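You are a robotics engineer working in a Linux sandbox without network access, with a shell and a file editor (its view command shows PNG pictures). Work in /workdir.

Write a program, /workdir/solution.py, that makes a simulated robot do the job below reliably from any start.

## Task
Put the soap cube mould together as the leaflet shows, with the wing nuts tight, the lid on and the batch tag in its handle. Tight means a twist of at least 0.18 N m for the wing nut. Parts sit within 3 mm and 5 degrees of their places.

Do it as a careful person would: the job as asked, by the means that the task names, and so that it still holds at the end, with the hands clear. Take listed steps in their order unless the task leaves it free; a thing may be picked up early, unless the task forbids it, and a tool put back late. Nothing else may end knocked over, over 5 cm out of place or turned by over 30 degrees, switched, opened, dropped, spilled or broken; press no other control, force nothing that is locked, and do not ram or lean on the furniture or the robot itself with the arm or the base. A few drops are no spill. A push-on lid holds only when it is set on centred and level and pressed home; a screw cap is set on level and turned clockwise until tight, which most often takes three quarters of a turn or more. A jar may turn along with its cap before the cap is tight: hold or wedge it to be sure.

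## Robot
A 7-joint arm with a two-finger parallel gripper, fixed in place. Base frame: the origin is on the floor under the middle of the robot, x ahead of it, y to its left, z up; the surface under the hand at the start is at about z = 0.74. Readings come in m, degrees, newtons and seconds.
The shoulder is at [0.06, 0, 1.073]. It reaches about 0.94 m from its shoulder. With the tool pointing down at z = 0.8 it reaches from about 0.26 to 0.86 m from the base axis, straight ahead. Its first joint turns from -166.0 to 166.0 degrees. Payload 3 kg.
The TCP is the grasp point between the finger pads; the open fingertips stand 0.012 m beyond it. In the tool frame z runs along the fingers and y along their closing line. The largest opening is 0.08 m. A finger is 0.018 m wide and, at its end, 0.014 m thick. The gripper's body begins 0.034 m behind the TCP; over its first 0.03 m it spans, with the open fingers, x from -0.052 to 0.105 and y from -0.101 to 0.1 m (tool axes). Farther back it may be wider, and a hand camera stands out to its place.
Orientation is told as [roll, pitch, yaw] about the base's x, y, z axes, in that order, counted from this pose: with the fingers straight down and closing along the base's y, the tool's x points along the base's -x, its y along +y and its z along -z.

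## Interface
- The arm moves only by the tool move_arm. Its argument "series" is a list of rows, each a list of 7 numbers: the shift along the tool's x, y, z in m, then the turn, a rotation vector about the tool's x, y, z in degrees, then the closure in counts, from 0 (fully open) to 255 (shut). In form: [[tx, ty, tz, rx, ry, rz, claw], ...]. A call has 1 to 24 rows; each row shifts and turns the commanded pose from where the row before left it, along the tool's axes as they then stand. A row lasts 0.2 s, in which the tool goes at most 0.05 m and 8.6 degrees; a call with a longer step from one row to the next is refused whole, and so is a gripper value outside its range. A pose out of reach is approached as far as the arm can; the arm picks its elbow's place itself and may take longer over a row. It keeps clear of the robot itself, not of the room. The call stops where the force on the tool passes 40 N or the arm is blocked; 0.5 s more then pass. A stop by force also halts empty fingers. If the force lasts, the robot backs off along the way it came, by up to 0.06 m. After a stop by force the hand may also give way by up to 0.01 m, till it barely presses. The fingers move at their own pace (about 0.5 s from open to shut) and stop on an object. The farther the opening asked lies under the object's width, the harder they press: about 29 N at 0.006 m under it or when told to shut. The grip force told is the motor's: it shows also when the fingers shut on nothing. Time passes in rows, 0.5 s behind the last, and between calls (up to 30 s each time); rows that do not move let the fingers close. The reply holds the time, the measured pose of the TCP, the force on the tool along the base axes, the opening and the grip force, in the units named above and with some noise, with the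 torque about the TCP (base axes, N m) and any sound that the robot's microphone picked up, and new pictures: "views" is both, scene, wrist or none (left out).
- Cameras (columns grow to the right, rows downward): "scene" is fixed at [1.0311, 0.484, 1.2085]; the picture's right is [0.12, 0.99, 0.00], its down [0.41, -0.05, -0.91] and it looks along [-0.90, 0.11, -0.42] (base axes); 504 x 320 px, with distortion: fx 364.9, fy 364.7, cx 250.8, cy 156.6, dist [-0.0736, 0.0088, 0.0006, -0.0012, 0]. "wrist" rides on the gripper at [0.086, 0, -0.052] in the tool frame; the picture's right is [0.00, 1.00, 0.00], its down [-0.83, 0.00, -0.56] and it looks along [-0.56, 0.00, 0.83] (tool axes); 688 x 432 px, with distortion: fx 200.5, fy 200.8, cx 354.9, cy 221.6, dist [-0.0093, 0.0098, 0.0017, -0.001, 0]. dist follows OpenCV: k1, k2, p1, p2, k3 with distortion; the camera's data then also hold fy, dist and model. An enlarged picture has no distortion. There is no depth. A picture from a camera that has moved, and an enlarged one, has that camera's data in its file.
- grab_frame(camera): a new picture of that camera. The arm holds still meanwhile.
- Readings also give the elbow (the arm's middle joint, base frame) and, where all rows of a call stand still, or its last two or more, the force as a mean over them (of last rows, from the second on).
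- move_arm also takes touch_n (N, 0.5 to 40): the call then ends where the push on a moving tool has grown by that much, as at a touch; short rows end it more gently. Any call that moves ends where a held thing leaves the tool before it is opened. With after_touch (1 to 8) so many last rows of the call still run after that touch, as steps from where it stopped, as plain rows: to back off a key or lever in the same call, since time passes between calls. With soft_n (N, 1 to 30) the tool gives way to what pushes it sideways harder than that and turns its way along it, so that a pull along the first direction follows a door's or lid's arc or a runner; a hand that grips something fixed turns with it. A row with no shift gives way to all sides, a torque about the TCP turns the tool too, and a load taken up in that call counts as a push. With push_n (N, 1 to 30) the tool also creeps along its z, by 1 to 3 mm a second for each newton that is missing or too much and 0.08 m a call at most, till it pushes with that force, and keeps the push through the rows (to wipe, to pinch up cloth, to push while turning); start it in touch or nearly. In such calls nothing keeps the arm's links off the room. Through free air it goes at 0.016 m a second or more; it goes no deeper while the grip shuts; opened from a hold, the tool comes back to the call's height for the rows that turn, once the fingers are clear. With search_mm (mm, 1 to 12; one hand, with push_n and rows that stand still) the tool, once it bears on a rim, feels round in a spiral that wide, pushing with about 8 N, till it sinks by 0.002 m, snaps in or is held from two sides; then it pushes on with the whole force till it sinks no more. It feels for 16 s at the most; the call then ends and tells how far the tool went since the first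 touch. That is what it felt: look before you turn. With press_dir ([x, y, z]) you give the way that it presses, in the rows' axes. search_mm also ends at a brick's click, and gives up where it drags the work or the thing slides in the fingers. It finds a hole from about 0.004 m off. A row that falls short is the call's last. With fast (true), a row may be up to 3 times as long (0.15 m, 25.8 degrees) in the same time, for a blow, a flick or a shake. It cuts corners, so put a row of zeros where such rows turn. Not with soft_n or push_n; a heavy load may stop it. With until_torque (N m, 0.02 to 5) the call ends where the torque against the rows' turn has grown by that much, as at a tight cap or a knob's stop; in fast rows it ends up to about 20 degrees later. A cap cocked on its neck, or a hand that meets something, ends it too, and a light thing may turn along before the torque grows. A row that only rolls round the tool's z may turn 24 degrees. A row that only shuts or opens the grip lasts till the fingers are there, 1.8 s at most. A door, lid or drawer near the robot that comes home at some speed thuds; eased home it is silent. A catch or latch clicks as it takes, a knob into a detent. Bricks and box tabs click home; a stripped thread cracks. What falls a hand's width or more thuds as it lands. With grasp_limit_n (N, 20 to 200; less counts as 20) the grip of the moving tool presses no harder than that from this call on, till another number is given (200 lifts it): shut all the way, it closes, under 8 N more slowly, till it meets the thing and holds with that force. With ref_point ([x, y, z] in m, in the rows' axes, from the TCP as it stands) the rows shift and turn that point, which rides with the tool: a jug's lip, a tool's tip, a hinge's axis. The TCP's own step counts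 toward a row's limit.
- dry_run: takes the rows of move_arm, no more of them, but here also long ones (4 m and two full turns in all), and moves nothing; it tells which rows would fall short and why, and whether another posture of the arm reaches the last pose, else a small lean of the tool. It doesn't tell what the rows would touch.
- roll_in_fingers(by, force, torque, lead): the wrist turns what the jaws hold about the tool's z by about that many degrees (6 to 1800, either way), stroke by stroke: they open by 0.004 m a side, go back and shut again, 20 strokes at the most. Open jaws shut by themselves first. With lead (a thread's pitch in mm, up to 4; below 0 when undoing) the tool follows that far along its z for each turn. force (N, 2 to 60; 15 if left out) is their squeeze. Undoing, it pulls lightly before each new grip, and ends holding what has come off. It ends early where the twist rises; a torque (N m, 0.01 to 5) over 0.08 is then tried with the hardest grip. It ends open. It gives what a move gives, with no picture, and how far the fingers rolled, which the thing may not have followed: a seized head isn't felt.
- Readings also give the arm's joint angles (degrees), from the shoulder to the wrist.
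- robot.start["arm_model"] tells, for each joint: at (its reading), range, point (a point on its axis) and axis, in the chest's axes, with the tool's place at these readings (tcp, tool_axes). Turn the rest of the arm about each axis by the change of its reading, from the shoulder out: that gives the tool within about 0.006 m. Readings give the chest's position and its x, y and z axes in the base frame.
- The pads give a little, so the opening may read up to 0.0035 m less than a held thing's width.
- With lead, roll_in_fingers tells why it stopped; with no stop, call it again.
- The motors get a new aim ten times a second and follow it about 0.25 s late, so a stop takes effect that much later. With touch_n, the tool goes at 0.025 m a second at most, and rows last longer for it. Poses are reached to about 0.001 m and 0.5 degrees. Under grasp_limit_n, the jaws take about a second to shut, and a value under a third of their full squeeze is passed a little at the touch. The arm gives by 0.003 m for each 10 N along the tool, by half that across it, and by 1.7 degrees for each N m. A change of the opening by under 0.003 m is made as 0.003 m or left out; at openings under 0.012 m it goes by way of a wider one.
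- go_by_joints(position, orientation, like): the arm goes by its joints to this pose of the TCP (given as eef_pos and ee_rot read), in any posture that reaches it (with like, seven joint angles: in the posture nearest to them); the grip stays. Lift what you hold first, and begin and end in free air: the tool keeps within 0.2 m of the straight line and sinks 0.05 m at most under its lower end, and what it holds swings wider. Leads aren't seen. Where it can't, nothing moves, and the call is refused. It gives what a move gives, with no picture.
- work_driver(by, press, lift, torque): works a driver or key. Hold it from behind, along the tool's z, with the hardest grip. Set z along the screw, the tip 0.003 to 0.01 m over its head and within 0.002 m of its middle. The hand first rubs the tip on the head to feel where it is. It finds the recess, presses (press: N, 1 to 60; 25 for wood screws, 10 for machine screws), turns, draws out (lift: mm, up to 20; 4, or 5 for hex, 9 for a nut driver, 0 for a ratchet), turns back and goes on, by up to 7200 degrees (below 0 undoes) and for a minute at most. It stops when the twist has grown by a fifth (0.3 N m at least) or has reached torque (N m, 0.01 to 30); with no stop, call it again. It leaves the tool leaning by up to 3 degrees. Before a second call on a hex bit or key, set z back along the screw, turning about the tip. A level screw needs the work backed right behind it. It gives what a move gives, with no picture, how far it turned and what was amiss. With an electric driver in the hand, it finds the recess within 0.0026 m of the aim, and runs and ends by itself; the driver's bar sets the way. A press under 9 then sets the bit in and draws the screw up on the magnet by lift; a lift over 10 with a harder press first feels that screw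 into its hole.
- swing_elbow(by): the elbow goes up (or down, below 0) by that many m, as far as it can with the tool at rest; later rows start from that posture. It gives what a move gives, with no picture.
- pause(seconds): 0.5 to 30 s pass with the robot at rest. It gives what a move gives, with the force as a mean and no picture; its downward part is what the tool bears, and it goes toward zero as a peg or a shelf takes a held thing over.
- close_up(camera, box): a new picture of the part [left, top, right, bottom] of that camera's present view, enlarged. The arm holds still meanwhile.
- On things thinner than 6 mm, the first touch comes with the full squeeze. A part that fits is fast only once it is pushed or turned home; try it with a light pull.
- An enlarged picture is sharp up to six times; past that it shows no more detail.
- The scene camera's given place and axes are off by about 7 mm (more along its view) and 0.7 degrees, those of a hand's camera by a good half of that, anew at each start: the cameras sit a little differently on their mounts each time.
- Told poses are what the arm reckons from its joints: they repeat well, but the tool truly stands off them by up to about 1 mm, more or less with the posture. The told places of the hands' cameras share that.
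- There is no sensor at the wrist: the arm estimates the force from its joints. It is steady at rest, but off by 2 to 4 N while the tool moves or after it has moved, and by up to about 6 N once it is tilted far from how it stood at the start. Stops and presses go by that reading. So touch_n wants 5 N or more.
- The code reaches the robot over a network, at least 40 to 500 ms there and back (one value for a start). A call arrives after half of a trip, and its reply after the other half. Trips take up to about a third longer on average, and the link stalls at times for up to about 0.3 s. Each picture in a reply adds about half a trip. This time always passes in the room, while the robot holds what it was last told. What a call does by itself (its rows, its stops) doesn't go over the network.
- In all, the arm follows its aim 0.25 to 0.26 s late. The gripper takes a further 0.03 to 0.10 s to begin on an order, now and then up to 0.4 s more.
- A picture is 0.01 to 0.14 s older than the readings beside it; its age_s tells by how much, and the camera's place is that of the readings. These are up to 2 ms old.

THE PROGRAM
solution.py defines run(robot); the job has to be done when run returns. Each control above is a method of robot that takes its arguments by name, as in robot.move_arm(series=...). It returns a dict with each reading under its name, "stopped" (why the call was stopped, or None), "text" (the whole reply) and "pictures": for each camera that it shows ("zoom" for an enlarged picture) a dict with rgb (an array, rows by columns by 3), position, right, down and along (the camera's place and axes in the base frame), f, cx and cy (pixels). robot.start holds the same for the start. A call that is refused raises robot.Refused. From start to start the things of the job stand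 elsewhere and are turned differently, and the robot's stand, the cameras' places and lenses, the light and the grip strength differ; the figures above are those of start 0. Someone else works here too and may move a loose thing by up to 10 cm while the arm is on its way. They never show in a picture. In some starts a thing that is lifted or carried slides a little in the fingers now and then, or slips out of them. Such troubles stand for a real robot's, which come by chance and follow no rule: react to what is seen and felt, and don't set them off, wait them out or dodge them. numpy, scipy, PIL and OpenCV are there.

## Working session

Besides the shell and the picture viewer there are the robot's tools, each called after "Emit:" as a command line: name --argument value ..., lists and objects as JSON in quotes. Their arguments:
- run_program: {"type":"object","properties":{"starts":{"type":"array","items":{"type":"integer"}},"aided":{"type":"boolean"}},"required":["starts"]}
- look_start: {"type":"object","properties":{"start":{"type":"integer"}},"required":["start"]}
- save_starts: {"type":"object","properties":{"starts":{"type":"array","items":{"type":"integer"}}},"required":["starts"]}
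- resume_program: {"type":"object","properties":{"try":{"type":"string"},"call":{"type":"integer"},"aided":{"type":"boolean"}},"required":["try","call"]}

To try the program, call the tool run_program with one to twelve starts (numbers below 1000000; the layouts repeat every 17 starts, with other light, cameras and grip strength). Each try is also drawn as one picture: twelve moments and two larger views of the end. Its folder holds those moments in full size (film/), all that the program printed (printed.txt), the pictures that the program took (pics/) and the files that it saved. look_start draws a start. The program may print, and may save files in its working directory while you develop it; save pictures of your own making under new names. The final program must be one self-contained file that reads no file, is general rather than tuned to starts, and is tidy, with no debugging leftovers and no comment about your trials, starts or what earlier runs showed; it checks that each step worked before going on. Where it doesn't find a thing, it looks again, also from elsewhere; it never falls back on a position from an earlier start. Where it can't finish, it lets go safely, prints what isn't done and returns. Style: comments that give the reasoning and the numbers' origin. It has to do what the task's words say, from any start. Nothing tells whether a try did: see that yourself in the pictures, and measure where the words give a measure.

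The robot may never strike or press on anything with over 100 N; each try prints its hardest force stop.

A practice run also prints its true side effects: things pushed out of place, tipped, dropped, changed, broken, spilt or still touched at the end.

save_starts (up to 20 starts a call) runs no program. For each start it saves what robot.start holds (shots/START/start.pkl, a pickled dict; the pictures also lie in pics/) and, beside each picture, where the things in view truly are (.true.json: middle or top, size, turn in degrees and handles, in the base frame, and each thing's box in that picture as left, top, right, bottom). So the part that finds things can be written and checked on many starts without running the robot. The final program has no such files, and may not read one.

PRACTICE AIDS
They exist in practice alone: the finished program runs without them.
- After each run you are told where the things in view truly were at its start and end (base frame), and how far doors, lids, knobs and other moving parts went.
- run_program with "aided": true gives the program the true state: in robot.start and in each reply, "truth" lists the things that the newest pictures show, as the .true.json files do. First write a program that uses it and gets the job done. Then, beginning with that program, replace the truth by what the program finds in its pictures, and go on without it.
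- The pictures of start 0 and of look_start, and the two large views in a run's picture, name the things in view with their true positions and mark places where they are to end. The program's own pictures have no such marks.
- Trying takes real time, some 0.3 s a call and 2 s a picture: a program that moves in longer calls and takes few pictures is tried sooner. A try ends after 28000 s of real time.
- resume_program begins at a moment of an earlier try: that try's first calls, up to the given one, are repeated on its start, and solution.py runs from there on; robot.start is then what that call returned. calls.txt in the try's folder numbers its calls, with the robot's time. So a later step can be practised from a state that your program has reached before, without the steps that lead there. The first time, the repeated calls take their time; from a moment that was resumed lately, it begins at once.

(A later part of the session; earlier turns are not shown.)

Emit:
run_program --starts '[128,131,133,134,135,136,137,138,139,140,141,142]'

```text
start 128: the program ran to its end; ended at 2420 s after 1153 calls; force stops 0; side effects: none; picture: runs/064_start128/film.png
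truly, at the start (base frame, m): cube mould base middle [0.411, 0.601, 0.793], turned -45.0 degrees; long mould wall middle [0.139, 0.724, 0.774], turned -45.0 degrees; short mould wall middle [0.617, 0.304, 0.774], turned -135.0 degrees; long divider middle [0.677, 0.449, 0.771], turned -45.0 degrees; clamp bar middle [0.316, 0.505, 0.762], turned 45.0 degrees; long mould wall middle [0.1, 0.685, 0.774], turned 135.0 degrees; short mould wall middle [0.649, 0.272, 0.774], turned 45.0 degrees; long divider middle [0.647, 0.419, 0.771], turned -45.0 degrees; clamp bar middle [0.272, 0.461, 0.762], turned 45.0 degrees; short divider middle [0.496, 0.424, 0.771], turned 45.0 degrees; short divider middle [0.525, 0.395, 0.771], turned 45.0 degrees; short divider middle [0.554, 0.366, 0.771], turned 45.0 degrees; short divider middle [0.583, 0.337, 0.771], turned 45.0 degrees; mould lid middle [0.237, 0.827, 0.767], turned -47.0 degrees; batch tag middle [0.546, 0.212, 0.774], turned -45.0 degrees; wing nut middle [0.165, 0.527, 0.758], turned -106.0 degrees
truly, at the end (base frame, m): cube mould base middle [0.404, 0.599, 0.793], turned -48.0 degrees; long mould wall middle [0.456, 0.645, 0.794], turned -48.0 degrees; short mould wall middle [0.475, 0.521, 0.794], turned -138.0 degrees; long divider middle [0.389, 0.586, 0.791], turned -48.0 degrees; clamp bar middle [0.488, 0.507, 0.824], turned 132.0 degrees; long mould wall middle [0.352, 0.553, 0.794], turned 132.0 degrees; short mould wall middle [0.334, 0.678, 0.794], turned 42.0 degrees; long divider middle [0.419, 0.613, 0.791], turned -48.0 degrees; clamp bar middle [0.32, 0.692, 0.824], turned 132.0 degrees; short divider middle [0.364, 0.645, 0.791], turned -138.0 degrees; short divider middle [0.391, 0.615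, 0.791], turned -138.0 degrees; short divider middle [0.418, 0.585, 0.791], turned 42.0 degrees; short divider middle [0.445, 0.555, 0.791], turned 42.0 degrees; mould lid middle [0.404, 0.599, 0.832], turned -48.0 degrees; batch tag middle [0.405, 0.599, 0.861], turned -48.0 degrees; wing nut middle [0.54, 0.554, 0.838], turned -52.0 degrees
the arm was stopped on its way: stopped in row 6: the held thing left the tool; the commanded pose is now the measured one; looking again
the arm was stopped on its way: stopped in row 5: the held thing left the tool; the commanded pose is now the measured one; looking again
a wing nut is not where it was; looking again
a wing nut has come off its stud; looking again
the fingers met something beside the lid; looking again
the lid is not where it was; looking again
real s 3196 cpu 482

start 131: the program ran to its end; ended at 1666 s after 918 calls; force stops 0; side effects: none; picture: runs/064_start131/film.png
truly, at the start (base frame, m): cube mould base middle [0.215, 0.62, 0.793], turned 0.0 degrees; long mould wall middle [-0.065, 0.515, 0.774], turned 0.0 degrees; short mould wall middle [0.57, 0.555, 0.774], turned -90.0 degrees; long divider middle [0.51, 0.7, 0.771], turned 0.0 degrees; clamp bar middle [0.215, 0.485, 0.762], turned 90.0 degrees; long mould wall middle [-0.151, 0.42, 0.774], turned 4.0 degrees; short mould wall middle [0.615, 0.555, 0.774], turned 90.0 degrees; long divider middle [0.51, 0.658, 0.771], turned 0.0 degrees; clamp bar middle [0.215, 0.423, 0.762], turned 90.0 degrees; short divider middle [0.4, 0.555, 0.771], turned 90.0 degrees; short divider middle [0.441, 0.555, 0.771], turned 90.0 degrees; short divider middle [0.482, 0.555, 0.771], turned 90.0 degrees; short divider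 middle [0.523, 0.555, 0.771], turned 90.0 degrees; mould lid middle [-0.097, 0.665, 0.767], turned -158.0 degrees; batch tag middle [0.585, 0.44, 0.774], turned 0.0 degrees; wing nut middle [0.355, 0.405, 0.758], turned -128.0 degrees
truly, at the end (base frame, m): cube mould base middle [0.214, 0.62, 0.793], turned 0.0 degrees; long mould wall middle [0.215, 0.691, 0.794], turned 0.0 degrees; short mould wall middle [0.321, 0.622, 0.794], turned -90.0 degrees; long divider middle [0.215, 0.6, 0.791], turned 0.0 degrees; clamp bar middle [0.339, 0.62, 0.824], turned 0.0 degrees; long mould wall middle [0.214, 0.55, 0.794], turned -180.0 degrees; short mould wall middle [0.109, 0.621, 0.794], turned 90.0 degrees; long divider middle [0.215, 0.641, 0.791], turned 0.0 degrees; clamp bar middle [0.091, 0.621, 0.824], turned 0.0 degrees; short divider middle [0.154, 0.621, 0.791], turned -90.0 degrees; short divider middle [0.195, 0.621, 0.791], turned 90.0 degrees; short divider middle [0.235, 0.621, 0.791], turned 90.0 degrees; short divider middle [0.276, 0.621, 0.791], turned 90.0 degrees; mould lid middle [0.214, 0.62, 0.832], turned -180.0 degrees; batch tag middle [0.215, 0.62, 0.861], turned 0.0 degrees; wing nut middle [0.339, 0.69, 0.838], turned -21.0 degrees
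real s 2583 cpu 317

start 133: the program ran to its end; ended at 1666 s after 945 calls; force stops 0; side effects: none; picture: runs/064_start133/film.png
truly, at the start (base frame, m): cube mould base middle [0.165, 0.72, 0.793], turned 0.0 degrees; long mould wall middle [-0.115, 0.615, 0.774], turned 0.0 degrees; short mould wall middle [0.52, 0.655, 0.774], turned -90.0 degrees; long divider middle [0.46, 0.8, 0.771], turned 0.0 degrees; clamp bar middle [0.165, 0.585, 0.762], turned 90.0 degrees; long mould wall middle [-0.115, 0.56, 0.774], turned 180.0 degrees; short mould wall middle [0.565, 0.655, 0.774], turned 90.0 degrees; long divider middle [0.46, 0.758, 0.771], turned 0.0 degrees; clamp bar middle [0.165, 0.523, 0.762], turned 90.0 degrees; short divider middle [0.35, 0.655, 0.771], turned 90.0 degrees; short divider middle [0.391, 0.655, 0.771], turned 90.0 degrees; short divider middle [0.432, 0.655, 0.771], turned 90.0 degrees; short divider middle [0.473, 0.655, 0.771], turned 90.0 degrees; mould lid middle [-0.19, 0.776, 0.767], turned 131.0 degrees; batch tag middle [0.535, 0.54, 0.774], turned 0.0 degrees; wing nut middle [0.3, 0.545, 0.758], turned 90.0 degrees
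truly, at the end (base frame, m): cube mould base middle [0.164, 0.716, 0.793], turned 0.0 degrees; long mould wall middle [0.165, 0.787, 0.794], turned 0.0 degrees; short mould wall middle [0.271, 0.717, 0.794], turned -91.0 degrees; long divider middle [0.164, 0.696, 0.791], turned 0.0 degrees; clamp bar middle [0.289, 0.715, 0.824], turned -1.0 degrees; long mould wall middle [0.164, 0.646, 0.794], turned 180.0 degrees; short mould wall middle [0.059, 0.718, 0.794], turned 89.0 degrees; long divider middle [0.165, 0.737, 0.791], turned 0.0 degrees; clamp bar middle [0.04, 0.717, 0.824], turned 179.0 degrees; short divider middle [0.103, 0.717, 0.791], turned -91.0 degrees; short divider middle [0.144, 0.717, 0.791], turned -91.0 degrees; short divider middle [0.185, 0.717, 0.791], turned 89.0 degrees; short divider middle [0.225, 0.716, 0.791], turned 89.0 degrees; mould lid middle [0.165, 0.716, 0.832], turned 180.0 degrees; batch tag middle [0.165, 0.717, 0.861], turned 0.0 degrees; wing nut middle [0.29, 0.785, 0.838], turned 38.0 degrees
real s 2693 cpu 330

start 134: the program ran to its end; ended at 1623 s after 866 calls; force stops 0; side effects: none; picture: runs/064_start134/film.png
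truly, at the start (base frame, m): cube mould base middle [0.107, 0.63, 0.793], turned 0.0 degrees; long mould wall middle [-0.27, 0.539, 0.774], turned -177.0 degrees; short mould wall middle [0.462, 0.565, 0.774], turned -90.0 degrees; long divider middle [0.402, 0.71, 0.771], turned 0.0 degrees; clamp bar middle [0.107, 0.495, 0.762], turned 90.0 degrees; long mould wall middle [-0.173, 0.47, 0.774], turned 180.0 degrees; short mould wall middle [0.507, 0.565, 0.774], turned 90.0 degrees; long divider middle [0.402, 0.668, 0.771], turned 0.0 degrees; clamp bar middle [0.107, 0.433, 0.762], turned 90.0 degrees; short divider middle [0.292, 0.565, 0.771], turned 90.0 degrees; short divider middle [0.333, 0.565, 0.771], turned 90.0 degrees; short divider middle [0.374, 0.565, 0.771], turned 90.0 degrees; short divider middle [0.415, 0.565, 0.771], turned 90.0 degrees; mould lid middle [-0.245, 0.724, 0.767], turned -48.0 degrees; batch tag middle [0.477, 0.45, 0.774], turned 0.0 degrees; wing nut middle [0.291, 0.407, 0.758], turned -127.0 degrees
truly, at the end (base frame, m): cube mould base middle [0.103, 0.628, 0.793], turned -1.0 degrees; long mould wall middle [0.102, 0.557, 0.794], turned 179.0 degrees; short mould wall middle [0.209, 0.627, 0.794], turned -91.0 degrees; long divider middle [0.102, 0.608, 0.791], turned -1.0 degrees; clamp bar middle [0.227, 0.625, 0.824], turned -1.0 degrees; long mould wall middle [0.104, 0.698, 0.794], turned -1.0 degrees; short mould wall middle [-0.002, 0.631, 0.794], turned 89.0 degrees; long divider middle [0.103, 0.649, 0.791], turned -1.0 degrees; clamp bar middle [-0.022, 0.63, 0.824], turned -1.0 degrees; short divider middle [0.043, 0.629, 0.791], turned -91.0 degrees; short divider middle [0.083, 0.629, 0.791],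 turned -91.0 degrees; short divider middle [0.124, 0.628, 0.791], turned 89.0 degrees; short divider middle [0.164, 0.627, 0.791], turned 89.0 degrees; mould lid middle [0.104, 0.627, 0.832], turned -1.0 degrees; batch tag middle [0.104, 0.628, 0.861], turned -1.0 degrees; wing nut middle [0.229, 0.695, 0.838], turned -24.0 degrees
real s 2534 cpu 295

start 135: the program ran to its end; ended at 2333 s after 1176 calls; force stops 0; side effects: none; picture: runs/064_start135/film.png
truly, at the start (base frame, m): cube mould base middle [0.215, 0.67, 0.793], turned 0.0 degrees; long mould wall middle [-0.151, 0.554, 0.774], turned -3.0 degrees; short mould wall middle [0.57, 0.605, 0.774], turned -90.0 degrees; long divider middle [0.51, 0.75, 0.771], turned 0.0 degrees; clamp bar middle [0.215, 0.535, 0.762], turned 90.0 degrees; long mould wall middle [-0.149, 0.477, 0.774], turned -10.0 degrees; short mould wall middle [0.615, 0.605, 0.774], turned 90.0 degrees; long divider middle [0.51, 0.708, 0.771], turned 0.0 degrees; clamp bar middle [0.215, 0.473, 0.762], turned 90.0 degrees; short divider middle [0.4, 0.605, 0.771], turned 90.0 degrees; short divider middle [0.441, 0.605, 0.771], turned 90.0 degrees; short divider middle [0.482, 0.605, 0.771], turned 90.0 degrees; short divider middle [0.523, 0.605, 0.771], turned 90.0 degrees; mould lid middle [-0.14, 0.731, 0.767], turned -53.0 degrees; batch tag middle [0.585, 0.49, 0.774], turned 0.0 degrees; wing nut middle [0.641, 0.42, 0.747], turned 5.0 degrees
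truly, at the end (base frame, m): cube mould base middle [0.216, 0.67, 0.793], turned 0.0 degrees; long mould wall middle [0.216, 0.74, 0.794], turned 0.0 degrees; short mould wall middle [0.321, 0.67, 0.794], turned -90.0 degrees; long divider middle [0.215, 0.65, 0.791], turned 0.0 degrees; clamp bar middle [0.341, 0.669, 0.824], turned 0.0 degrees; long mould wall middle [0.216, 0.599, 0.794], turned 180.0 degrees; short mould wall middle [0.11, 0.671, 0.794], turned 90.0 degrees; long divider middle [0.215, 0.691, 0.791], turned 0.0 degrees; clamp bar middle [0.091, 0.669, 0.824], turned 180.0 degrees; short divider middle [0.154, 0.67, 0.791], turned -90.0 degrees; short divider middle [0.195, 0.67, 0.791], turned -90.0 degrees; short divider middle [0.235, 0.67, 0.791], turned 90.0 degrees; short divider middle [0.276, 0.67, 0.791], turned 90.0 degrees; mould lid middle [0.217, 0.67, 0.832], turned 0.0 degrees; batch tag middle [0.216, 0.67, 0.861], turned 0.0 degrees; wing nut middle [0.341, 0.599, 0.838], turned 143.0 degrees
the arm was stopped on its way: stopped in row 4: the held thing left the tool; the commanded pose is now the measured one; looking again
the arm was stopped on its way: stopped in row 5: the held thing left the tool; the commanded pose is now the measured one; looking again
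a wing nut is not where it was; looking again
real s 3162 cpu 469

start 136: the program ran to its end; ended at 1718 s after 853 calls; force stops 0; side effects: none; picture: runs/064_start136/film.png
truly, at the start (base frame, m): cube mould base middle [0.165, 0.67, 0.793], turned 0.0 degrees; long mould wall middle [-0.115, 0.565, 0.774], turned 0.0 degrees; short mould wall middle [0.52, 0.605, 0.774], turned -90.0 degrees; long divider middle [0.46, 0.75, 0.771], turned 0.0 degrees; clamp bar middle [0.165, 0.535, 0.762], turned 90.0 degrees; long mould wall middle [-0.115, 0.51, 0.774], turned 180.0 degrees; short mould wall middle [0.565, 0.605, 0.774], turned 90.0 degrees; long divider middle [0.46, 0.708, 0.771], turned 0.0 degrees; clamp bar middle [0.165, 0.473, 0.762], turned 90.0 degrees; short divider middle [0.35, 0.605, 0.771], turned 90.0 degrees; short divider middle [0.391, 0.605, 0.771], turned 90.0 degrees; short divider middle [0.432, 0.605, 0.771], turned 90.0 degrees; short divider middle [0.473, 0.605, 0.771], turned 90.0 degrees; mould lid middle [-0.167, 0.719, 0.767], turned 18.0 degrees; batch tag middle [0.535, 0.49, 0.774], turned 0.0 degrees; wing nut middle [0.452, 0.469, 0.758], turned 166.0 degrees
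truly, at the end (base frame, m): cube mould base middle [0.165, 0.669, 0.793], turned -1.0 degrees; long mould wall middle [0.167, 0.74, 0.794], turned -1.0 degrees; short mould wall middle [0.271, 0.669, 0.794], turned -91.0 degrees; long divider middle [0.166, 0.65, 0.791], turned -1.0 degrees; clamp bar middle [0.289, 0.667, 0.824], turned -1.0 degrees; long mould wall middle [0.165, 0.599, 0.794], turned 179.0 degrees; short mould wall middle [0.06, 0.672, 0.794], turned 89.0 degrees; long divider middle [0.166, 0.691, 0.791], turned -1.0 degrees; clamp bar middle [0.04, 0.671, 0.824], turned -1.0 degrees; short divider middle [0.105, 0.671, 0.791], turned -90.0 degrees; short divider middle [0.145, 0.671, 0.791], turned -91.0 degrees; short divider middle [0.186, 0.67, 0.791], turned 89.0 degrees; short divider middle [0.226, 0.67, 0.791], turned 89.0 degrees; mould lid middle [0.166, 0.669, 0.832], turned -1.0 degrees; batch tag middle [0.166, 0.669, 0.861], turned -1.0 degrees; wing nut middle [0.291, 0.738, 0.838], turned -20.0 degrees
real s 2743 cpu 279

start 137: the program ran to its end; ended at 1685 s after 841 calls; force stops 0; side effects: none; picture: runs/064_start137/film.png
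truly, at the start (base frame, m): cube mould base middle [0.16, 0.622, 0.793], turned 0.0 degrees; long mould wall middle [-0.158, 0.519, 0.774], turned -3.0 degrees; short mould wall middle [0.515, 0.558, 0.774], turned -90.0 degrees; long divider middle [0.455, 0.703, 0.771], turned 0.0 degrees; clamp bar middle [0.16, 0.487, 0.762], turned 90.0 degrees; long mould wall middle [-0.097, 0.415, 0.774], turned -8.0 degrees; short mould wall middle [0.56, 0.558, 0.774], turned 90.0 degrees; long divider middle [0.455, 0.661, 0.771], turned 0.0 degrees; clamp bar middle [0.16, 0.425, 0.762], turned 90.0 degrees; short divider middle [0.345, 0.557, 0.771], turned 90.0 degrees; short divider middle [0.386, 0.557, 0.771], turned 90.0 degrees; short divider middle [0.427, 0.557, 0.771], turned 90.0 degrees; short divider middle [0.468, 0.558, 0.771], turned 90.0 degrees; mould lid middle [-0.13, 0.685, 0.767], turned -8.0 degrees; batch tag middle [0.53, 0.443, 0.774], turned 0.0 degrees; wing nut middle [0.347, 0.442, 0.758], turned -175.0 degrees
truly, at the end (base frame, m): cube mould base middle [0.161, 0.622, 0.793], turned 0.0 degrees; long mould wall middle [0.16, 0.692, 0.794], turned 0.0 degrees; short mould wall middle [0.267, 0.623, 0.794], turned -90.0 degrees; long divider middle [0.161, 0.602, 0.791], turned 0.0 degrees; clamp bar middle [0.285, 0.622, 0.824], turned 0.0 degrees; long mould wall middle [0.161, 0.552, 0.794], turned -180.0 degrees; short mould wall middle [0.055, 0.623, 0.794], turned 90.0 degrees; long divider middle [0.16, 0.643, 0.791], turned 0.0 degrees; clamp bar middle [0.036, 0.622, 0.824], turned -180.0 degrees; short divider middle [0.1, 0.623, 0.791], turned -90.0 degrees; short divider middle [0.141, 0.623, 0.791], turned -90.0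 degrees; short divider middle [0.181, 0.623, 0.791], turned 90.0 degrees; short divider middle [0.221, 0.622, 0.791], turned 90.0 degrees; mould lid middle [0.162, 0.622, 0.832], turned 0.0 degrees; batch tag middle [0.162, 0.623, 0.861], turned 0.0 degrees; wing nut middle [0.036, 0.692, 0.838], turned -11.0 degrees
real s 2599 cpu 279

start 138: the program ran to its end; ended at 2106 s after 933 calls; force stops 0; side effects: none; picture: runs/064_start138/film.png
truly, at the start (base frame, m): cube mould base middle [0.185, 0.721, 0.793], turned -1.0 degrees; long mould wall middle [-0.098, 0.623, 0.774], turned -1.0 degrees; short mould wall middle [0.538, 0.647, 0.774], turned -91.0 degrees; long divider middle [0.482, 0.793, 0.771], turned -1.0 degrees; clamp bar middle [0.182, 0.586, 0.762], turned 89.0 degrees; long mould wall middle [-0.143, 0.581, 0.774], turned 1.0 degrees; short mould wall middle [0.583, 0.646, 0.774], turned 89.0 degrees; long divider middle [0.481, 0.751, 0.771], turned -1.0 degrees; clamp bar middle [0.18, 0.524, 0.762], turned 89.0 degrees; short divider middle [0.368, 0.651, 0.771], turned 89.0 degrees; short divider middle [0.409, 0.65, 0.771], turned 89.0 degrees; short divider middle [0.45, 0.649, 0.771], turned 89.0 degrees; short divider middle [0.491, 0.648, 0.771], turned 89.0 degrees; mould lid middle [-0.099, 0.748, 0.767], turned -1.0 degrees; batch tag middle [0.55, 0.531, 0.774], turned -1.0 degrees; wing nut middle [0.471, 0.488, 0.758], turned -170.0 degrees
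truly, at the end (base frame, m): cube mould base middle [0.184, 0.718, 0.793], turned -2.0 degrees; long mould wall middle [0.187, 0.788, 0.794], turned -2.0 degrees; short mould wall middle [0.29, 0.714, 0.794], turned -92.0 degrees; long divider middle [0.183, 0.698, 0.791], turned -2.0 degrees; clamp bar middle [0.309, 0.713, 0.824], turned -2.0 degrees; long mould wall middle [0.182, 0.648, 0.794], turned 178.0 degrees; short mould wall middle [0.079, 0.723, 0.794], turned 88.0 degrees; long divider middle [0.185, 0.739, 0.791], turned -3.0 degrees; clamp bar middle [0.06, 0.722, 0.824], turned 178.0 degrees; short divider middle [0.123, 0.721, 0.791], turned -92.0 degrees; short divider middle [0.165, 0.72, 0.791], turned -92.0 degrees; short divider middle [0.205, 0.718, 0.791], turned 88.0 degrees; short divider middle [0.245, 0.716, 0.791], turned 88.0 degrees; mould lid middle [0.185, 0.719, 0.832], turned -2.0 degrees; batch tag middle [0.185, 0.719, 0.861], turned -2.0 degrees; wing nut middle [0.311, 0.783, 0.838], turned -142.0 degrees
real s 3033 cpu 320

start 139: the program ran to its end; ended at 1919 s after 992 calls; force stops 0; side effects: none; picture: runs/064_start139/film.png
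truly, at the start (base frame, m): cube mould base middle [0.116, 0.678, 0.793], turned -1.0 degrees; long mould wall middle [-0.166, 0.579, 0.774], turned -1.0 degrees; short mould wall middle [0.469, 0.605, 0.774], turned -91.0 degrees; long divider middle [0.413, 0.752, 0.771], turned -1.0 degrees; clamp bar middle [0.113, 0.543, 0.762], turned 89.0 degrees; long mould wall middle [-0.21, 0.469, 0.774], turned 171.0 degrees; short mould wall middle [0.515, 0.604, 0.774], turned 89.0 degrees; long divider middle [0.412, 0.71, 0.771], turned -1.0 degrees; clamp bar middle [0.112, 0.481, 0.762], turned 89.0 degrees; short divider middle [0.299, 0.609, 0.771], turned 89.0 degrees; short divider middle [0.34, 0.608, 0.771], turned 89.0 degrees; short divider middle [0.381, 0.607, 0.771], turned 89.0 degrees; short divider middle [0.422, 0.606, 0.771], turned 89.0 degrees; mould lid middle [-0.188, 0.718, 0.767], turned -179.0 degrees; batch tag middle [0.482, 0.49, 0.774], turned -1.0 degrees; wing nut middle [0.247, 0.5, 0.758], turned 89.0 degrees
truly, at the end (base frame, m): cube mould base middle [0.117, 0.678, 0.793], turned -1.0 degrees; long mould wall middle [0.118, 0.749, 0.794], turned -1.0 degrees; short mould wall middle [0.223, 0.677, 0.794], turned -91.0 degrees; long divider middle [0.116, 0.658, 0.791], turned -1.0 degrees; clamp bar middle [0.242, 0.675, 0.824], turned -1.0 degrees; long mould wall middle [0.115, 0.609, 0.794], turned 179.0 degrees; short mould wall middle [0.011, 0.682, 0.794], turned 89.0 degrees; long divider middle [0.117, 0.699, 0.791], turned -1.0 degrees; clamp bar middle [-0.007, 0.681, 0.824], turned -1.0 degrees; short divider middle [0.056, 0.681, 0.791], turned -91.0 degrees; short divider middle [0.096, 0.68, 0.791], turned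 89.0 degrees; short divider middle [0.137, 0.679, 0.791], turned 89.0 degrees; short divider middle [0.177, 0.678, 0.791], turned 89.0 degrees; mould lid middle [0.117, 0.678, 0.832], turned 179.0 degrees; batch tag middle [0.117, 0.678, 0.861], turned -1.0 degrees; wing nut middle [0.243, 0.745, 0.838], turned 167.0 degrees
real s 2865 cpu 357

start 140: the program ran to its end; ended at 1798 s after 890 calls; force stops 0; side effects: none; picture: runs/064_start140/film.png
truly, at the start (base frame, m): cube mould base middle [0.118, 0.616, 0.793], turned -1.0 degrees; long mould wall middle [-0.164, 0.516, 0.774], turned -1.0 degrees; short mould wall middle [0.472, 0.544, 0.774], turned -91.0 degrees; long divider middle [0.415, 0.69, 0.771], turned -1.0 degrees; clamp bar middle [0.115, 0.481, 0.762], turned 89.0 degrees; long mould wall middle [-0.26, 0.462, 0.774], turned 176.0 degrees; short mould wall middle [0.517, 0.543, 0.774], turned 89.0 degrees; long divider middle [0.414, 0.648, 0.771], turned -1.0 degrees; clamp bar middle [0.114, 0.419, 0.762], turned 89.0 degrees; short divider middle [0.302, 0.547, 0.771], turned 89.0 degrees; short divider middle [0.343, 0.546, 0.771], turned 89.0 degrees; short divider middle [0.384, 0.546, 0.771], turned 89.0 degrees; short divider middle [0.425, 0.545, 0.771], turned 89.0 degrees; mould lid middle [-0.259, 0.663, 0.767], turned 10.0 degrees; batch tag middle [0.484, 0.429, 0.774], turned -1.0 degrees; wing nut middle [0.235, 0.386, 0.758], turned -34.0 degrees
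truly, at the end (base frame, m): cube mould base middle [0.121, 0.621, 0.793], turned -4.0 degrees; long mould wall middle [0.126, 0.691, 0.794], turned -4.0 degrees; short mould wall middle [0.226, 0.615, 0.794], turned -94.0 degrees; long divider middle [0.12, 0.601, 0.791], turned -4.0 degrees; clamp bar middle [0.246, 0.613, 0.824], turned -4.0 degrees; long mould wall middle [0.116, 0.551, 0.794], turned 176.0 degrees; short mould wall middle [0.016, 0.629, 0.794], turned 86.0 degrees; long divider middle [0.123, 0.642, 0.791], turned -4.0 degrees; clamp bar middle [-0.003, 0.629, 0.824], turned 176.0 degrees; short divider middle [0.061, 0.626, 0.791], turned -94.0 degrees; short divider middle [0.101, 0.623, 0.791], turned 86.0 degrees; short divider middle [0.142, 0.62, 0.791], turned 86.0 degrees; short divider middle [0.182, 0.618, 0.791], turned 86.0 degrees; mould lid middle [0.122, 0.62, 0.832], turned -4.0 degrees; batch tag middle [0.122, 0.62, 0.861], turned -4.0 degrees; wing nut middle [0.25, 0.683, 0.838], turned 153.0 degrees
a wing nut has come off its stud; looking again
real s 2759 cpu 319

start 141: the program ran to its end; ended at 2244 s after 1121 calls; force stops 0; side effects: none; picture: runs/064_start141/film.png
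truly, at the start (base frame, m): cube mould base middle [0.142, 0.619, 0.793], turned 1.0 degrees; long mould wall middle [-0.189, 0.524, 0.774], turned 0.0 degrees; short mould wall middle [0.498, 0.56, 0.774], turned -89.0 degrees; long divider middle [0.436, 0.704, 0.771], turned 1.0 degrees; clamp bar middle [0.145, 0.484, 0.762], turned 91.0 degrees; long mould wall middle [-0.135, 0.454, 0.774], turned -179.0 degrees; short mould wall middle [0.544, 0.561, 0.774], turned 91.0 degrees; long divider middle [0.437, 0.662, 0.771], turned 1.0 degrees; clamp bar middle [0.146, 0.422, 0.762], turned 91.0 degrees; short divider middle [0.328, 0.557, 0.771], turned 91.0 degrees; short divider middle [0.369, 0.558, 0.771], turned 91.0 degrees; short divider middle [0.41, 0.559, 0.771], turned 91.0 degrees; short divider middle [0.451, 0.559, 0.771], turned 91.0 degrees; mould lid middle [-0.143, 0.634, 0.767], turned 1.0 degrees; batch tag middle [0.515, 0.446, 0.774], turned 1.0 degrees; wing nut middle [0.438, 0.376, 0.747], turned 168.0 degrees
truly, at the end (base frame, m): cube mould base middle [0.143, 0.619, 0.793], turned 1.0 degrees; long mould wall middle [0.142, 0.689, 0.794], turned 1.0 degrees; short mould wall middle [0.249, 0.622, 0.794], turned -89.0 degrees; long divider middle [0.143, 0.599, 0.791], turned 1.0 degrees; clamp bar middle [0.267, 0.621, 0.824], turned 1.0 degrees; long mould wall middle [0.144, 0.549, 0.794], turned -179.0 degrees; short mould wall middle [0.037, 0.618, 0.794], turned 91.0 degrees; long divider middle [0.142, 0.64, 0.791], turned 1.0 degrees; clamp bar middle [0.018, 0.618, 0.824], turned 1.0 degrees; short divider middle [0.082, 0.619, 0.791], turned -89.0 degrees; short divider middle [0.123, 0.62, 0.791], turned 91.0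 degrees; short divider middle [0.163, 0.621, 0.791], turned 91.0 degrees; short divider middle [0.204, 0.621, 0.791], turned 91.0 degrees; mould lid middle [0.142, 0.618, 0.832], turned 1.0 degrees; batch tag middle [0.142, 0.619, 0.861], turned 1.0 degrees; wing nut middle [0.017, 0.687, 0.838], turned -6.0 degrees
the arm was stopped on its way: a row fell short; looking again
the arm was stopped on its way: a row fell short; looking again
the fingers met something beside a wing nut; looking again
real s 3182 cpu 450

start 142: the program ran to its end; ended at 1546 s after 860 calls; force stops 0; side effects: none; picture: runs/064_start142/film.png
truly, at the start (base frame, m): cube mould base middle [0.165, 0.72, 0.793], turned 0.0 degrees; long mould wall middle [-0.212, 0.617, 0.774], turned 171.0 degrees; short mould wall middle [0.52, 0.655, 0.774], turned -90.0 degrees; long divider middle [0.46, 0.8, 0.771], turned 0.0 degrees; clamp bar middle [0.165, 0.585, 0.762], turned 90.0 degrees; long mould wall middle [-0.082, 0.55, 0.774], turned -5.0 degrees; short mould wall middle [0.565, 0.655, 0.774], turned 90.0 degrees; long divider middle [0.46, 0.758, 0.771], turned 0.0 degrees; clamp bar middle [0.165, 0.523, 0.762], turned 90.0 degrees; short divider middle [0.35, 0.655, 0.771], turned 90.0 degrees; short divider middle [0.391, 0.655, 0.771], turned 90.0 degrees; short divider middle [0.432, 0.655, 0.771], turned 90.0 degrees; short divider middle [0.473, 0.655, 0.771], turned 90.0 degrees; mould lid middle [-0.118, 0.748, 0.767], turned 176.0 degrees; batch tag middle [0.535, 0.54, 0.774], turned 0.0 degrees; wing nut middle [0.289, 0.57, 0.758], turned 23.0 degrees
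truly, at the end (base frame, m): cube mould base middle [0.165, 0.716, 0.793], turned -1.0 degrees; long mould wall middle [0.164, 0.646, 0.794], turned 179.0 degrees; short mould wall middle [0.271, 0.716, 0.794], turned -91.0 degrees; long divider middle [0.165, 0.696, 0.791], turned -1.0 degrees; clamp bar middle [0.29, 0.715, 0.824], turned -1.0 degrees; long mould wall middle [0.166, 0.786, 0.794], turned -1.0 degrees; short mould wall middle [0.06, 0.719, 0.794], turned 90.0 degrees; long divider middle [0.165, 0.737, 0.791], turned -1.0 degrees; clamp bar middle [0.041, 0.718, 0.824], turned 179.0 degrees; short divider middle [0.105, 0.718, 0.791], turned -91.0 degrees; short divider middle [0.145, 0.717, 0.791], turned -91.0 degrees; short divider middle [0.185, 0.717, 0.791], turned 89.0 degrees; short divider middle [0.226, 0.717, 0.791], turned 90.0 degrees; mould lid middle [0.165, 0.717, 0.832], turned 179.0 degrees; batch tag middle [0.166, 0.717, 0.861], turned 0.0 degrees; wing nut middle [0.29, 0.785, 0.838], turned 39.0 degrees
real s 2437 cpu 278
```

```bash
cd /workdir; for d in runs/064_*; do echo -n "${d##*start}:$(grep -c 'tight True' $d/dbg.txt)/$(grep 'room camera' $d/dbg.txt | sed 's/.*\] \(0\.[0-9]*\) .*/\1/') "; done; echo; for s in 128 140 141; do echo "== $s"; grep -v "  mould \[\|  mat \[\|mould again" runs/064_start$s/dbg.txt | grep -B6 "PRINT.*again" | cut -c1-165 | tail -n 44; done
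```

```text
128:5/0.84 131:4/0.83 133:4/0.89 134:4/0.9 135:4/0.86 136:4/0.91 137:4/0.89 138:4/0.87 139:4/0.92 140:5/0.9 141:4/0.9 142:4/0.86 
== 128
[37|152] survey 5 views, missing ['wing nut']
[37|152] ===== make room -24 0 0 6.8
[41|153]   part  [-0.04 -0.4  -0.08  0.01 -0.01 -0.11] 0.91 0.93 111
[46|153]   lifted 35.2 [-0.2  0.2 -0.7] [-0.06  0.08 -0.09]
[47|153]    stopped: stopped in row 6: the held thing left the tool; the commanded pose is  [ 1.2  0.4 -0.9] [-0.14  0.19  0.07] 0.0
[47|153] PRINT the arm was stopped on its way: stopped in row 6: the held thing left the tool; the commanded pose is now the measured one; looking again
--
[316|280]   down  [0. 0. 0.] [ 0.07 -0.03 -0.21 -0.18  0.06 -0.14] [-0.7 -0.2  5.4] lowest -28.36
[320|282]   in seat [ 0.8   0.73 -0.53  0.26 -0.05 -0.53] 0.9
[320|282] ===== short divider grasp 0 0 0 42.0 yaw 45 way 0.0  t 533.0
[324|283]   part  [-1.04  1.48  0.55 -0.03 -0.05 -0.04] 0.94 0.91 66
[329|283]   lifted 2.2 [-1.8  0.4 -1.6] [ 0.01 -0.14 -0.1 ]
[330|283]    stopped: stopped in row 5: the held thing left the tool; the commanded pose is  [-1.4 -1.2 -2.2] [ 0.11 -0.02 -0.09] 0.0
[330|283] PRINT the arm was stopped on its way: stopped in row 5: the held thing left the tool; the commanded pose is now the measured one; looking again
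--
[828|700]   at nut [ 0.67 -0.3   1.15 -0.04 -0.1  -0.12] [-1.6  0.9  0.3]
[830|700]   lifted 30.7 [-0.6  0.6 -3.5]
[835|700]    stopped: stopped in row 6: the force on the tool changed by as much as was aske [-1.4  0.   0.1] [-0.15  0.06  0.07] 30.6
[835|700]   set down [-0.07 -0.21 -0.23 -0.02  0.1   0.02] [-1.4  0.   0.1]
[844|724]   nut [662.22 279.04 750.01] tilt 0.15 xtilt -0.15 yaw 48.55 low 749.99 0.79
[848|725]   over nut [-0.9  -0.4   0.   -0.    0.   -0.84] 0.05
[848|725] PRINT a wing nut is not where it was; looking again
--
[935|835]   nut [449.2  462.68 836.47] tilt 0.35 xtilt 0.29 yaw -134.21 low 836.42 0.77
[983|835]    stopped: stopped in row 9: the torque grew by the amount asked; the commanded p [-1.7  0.4 -1.2] [0.04 0.05 0.15] 18.4
[984|835]   free [ 0.25  0.17 -0.07] 106.3
[985|835]    stopped: stopped in row 12: the torque grew by the amount asked; the commanded  [ 1.5 -2.4 -1. ] [ 0.24  0.33 -0.03] 30.1
[985|835]   tight True stroke 10 lean 0 [ 0.24  0.33 -0.03] [ 1.5 -2.4 -1. ] 93.1 30.1
[993|859]   nut [439.61 460.01 830.48] tilt 0.4 xtilt -0.27 yaw 131.76 low 830.42 0.79
[993|859] PRINT a wing nut has come off its stud; looking again
--
[1015|914]    stopped: stopped in row 9: the torque grew by the amount asked; the commanded p [-1.3 -0.1 -1.9] [-0.04 -0.05  0.46] 20.6
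[1015|914]   tight True stroke 0 lean 0 [-0.04 -0.05  0.46] [-1.3 -0.1 -1.9] 76.4 20.6
[1023|938]   nut [435.89 459.26 830.19] tilt 0.59 xtilt 0.47 yaw -61.89 low 830.1 0.82
[1023|938] ===== lid grasp -6 -20 -4 30.0 yaw 134 way 180.0  t 2167.7
[1027|939]   part  [ 0.72  1.62 -0.07  0.18  0.16  0.06] 0.75 0.7 336
[1030|939]    stopped: stopped in row 3: the force on the tool changed by as much as was aske [-3.   1.1 -1.8] [ 0.07 -0.09  0.02] 35.2
[1030|939] PRINT the fingers met something beside the lid; looking again
[1039|948]   in seat [ 0.51 -0.07 -0.67  0.46 -0.11  0.  ] 0.43
[1067|960]   measured lid near [237.77 825.87 767.03] at [237.28 826.21 767.27] tilt 0.0 yaw 133.02 fallen False 0.74
[1067|960] survey 6 views, missing []
[1067|960] ===== lid grasp 12 -24 -6 30.0 yaw 136 way 180.0  t 2262.2
[1071|961]   part  [-0.65 -0.05 -0.56  0.18  0.23 -0.05] 0.75 0.63 305
[1071|961] PRINT the lid is not where it was; looking again
== 140
[633|489]   nut [ -4.95 688.77 836.31] tilt 0.92 xtilt 0.78 yaw 91.33 low 836.18 0.87
[683|489]    stopped: stopped in row 11: the torque grew by the amount asked; the commanded  [-1.   0.5  0.1] [ 0.09 -0.06  0.47] 20.5
[684|489]   free [ 0.05 -0.11  0.13] 144.8
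[685|489]    stopped: stopped in row 11: the torque grew by the amount asked; the commanded  [-1.6  0.7  0. ] [ 0.   -0.15  0.53] 20.5
[685|489]   tight True stroke 10 lean 0 [ 0.   -0.15  0.53] [-1.6  0.7  0. ] 131.4 20.5
[693|513]   nut [  0.18 697.83 830.02] tilt 0.69 xtilt -0.57 yaw -9.58 low 829.92 0.86
[693|513] PRINT a wing nut has come off its stud; looking again
== 141
[777|592]   right nut 31.63 tilt 95.49 leans 25 50 swing 60 [-33.34 406.66 749.3 ]
[783|593]   over nut [ 0.19 -1.51 -0.    0.    0.   -0.1 ] 0.86
[787|593]    stopped: stopped in row 6: the force on the tool changed by as much as was aske [ 1.8 -2.1  3.5] [0.11 0.26 0.06] 40.5
[787|593]   at nut [ 0.43  0.13  0.86  0.07 -0.   -0.06] [ 1.8 -2.1  3.5]
[789|593]   lifted 30.7 [ 1.  -1.5  1.7]
[790|593]    stopped: a row fell short [ 1.  -0.7  1.6] [0.09 0.09 0.13] 30.7
[790|593] PRINT the arm was stopped on its way: a row fell short; looking again
--
[830|651]   right nut 31.61 tilt 95.61 leans 25 50 swing 60 [-82.62 470.32 749.3 ]
[836|652]   over nut [ 0.31 -1.72 -0.    0.   -0.   -0.37] 0.86
[840|652]    stopped: stopped in row 6: the force on the tool changed by as much as was aske [ 1.5 -3.1  3.5] [ 0.16  0.18 -0.04] 40.5
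[840|652]   at nut [ 0.62  0.3   1.17  0.06  0.1  -0.08] [ 1.5 -3.1  3.5]
[842|652]   lifted 30.7 [ 1.4 -2.7  2.6]
[843|652]    stopped: a row fell short [ 0.9 -2.2  2.4] [0.01 0.08 0.  ] 30.7
[843|652] PRINT the arm was stopped on its way: a row fell short; looking again
--
[886|710] survey 6 views, missing []
[886|710] ===== nut [ 0.12 -0.07] pitch 0.0 yaws 329.29 65.29 t 1739.5
[886|710]   right nut 31.44 tilt 95.92 leans 25 50 swing 120 [-210.89  483.63  749.3 ]
[892|711]   over nut [-0.07 -1.97 -0.    0.    0.   -1.32] 0.84
[895|711]    stopped: stopped in row 2: the arm was blocked (arm near the robot's body); the [ 1.8 -2.8  3.6] [0.04 0.2  0.04] 40.5
[895|711]   at nut [-10.06  -0.32 -23.08  -0.11   0.1    0.19] [ 1.8 -2.8  3.6]
[895|711] PRINT the fingers met something beside a wing nut; looking again
```

```bash
cd /workdir && ls && wc -l src/*.py && diff -r src src_064 && echo same && cat dev/build.py
```

```text
dev
m1.png
m2.png
m3.png
m4.png
mont.py
pics
runs
shots
solution.py
src
src_051
src_053
src_054
src_056
src_057
src_063
src_064
start0
truth_list.txt
    99 src/a_head.py
   302 src/b_shapes.py
   312 src/c_vision.py
   257 src/d_arm.py
   214 src/e_find.py
   132 src/e_lying.py
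   148 src/f_plan.py
   344 src/g_bench.py
   318 src/h_build.py
   299 src/i_nuts.py
    61 src/z_run.py
  2486 total
same
"""build.py [extra.py] [--embed name=file.pkl] : dev build (with recorder); build.py --final : clean build"""
import sys,glob,re,base64,zlib,pickle
src=''.join(open(f).read() for f in sorted(glob.glob('/workdir/src/*.py')))
if '--final' in sys.argv:
    out=[l for l in src.split('\n') if not l.strip().startswith('dbg(')]
    src='\n'.join(out).rstrip('\n')+'\n'
else:
    src+='\nimport base64 as _b64, zlib as _zl\nEMB={}\n'
    for f in sys.argv[1:]:
        if '=' in f:
            n,p=f.split('=')
            if ':' in p: p,k=p.split(':'); raw=pickle.load(open(p,'rb'))[int(k)]
            else: raw=open(p,'rb').read()
            src+=f"EMB[{n!r}]=_zl.decompress(_b64.b64decode({base64.b64encode(zlib.compress(raw)).decode()!r}))\n"
        else: src+='\n'+open(f).read()
    src+=open('/workdir/dev/rec.py').read()
compile(src,'solution.py','exec'); open('/workdir/solution.py','w').write(src)
```

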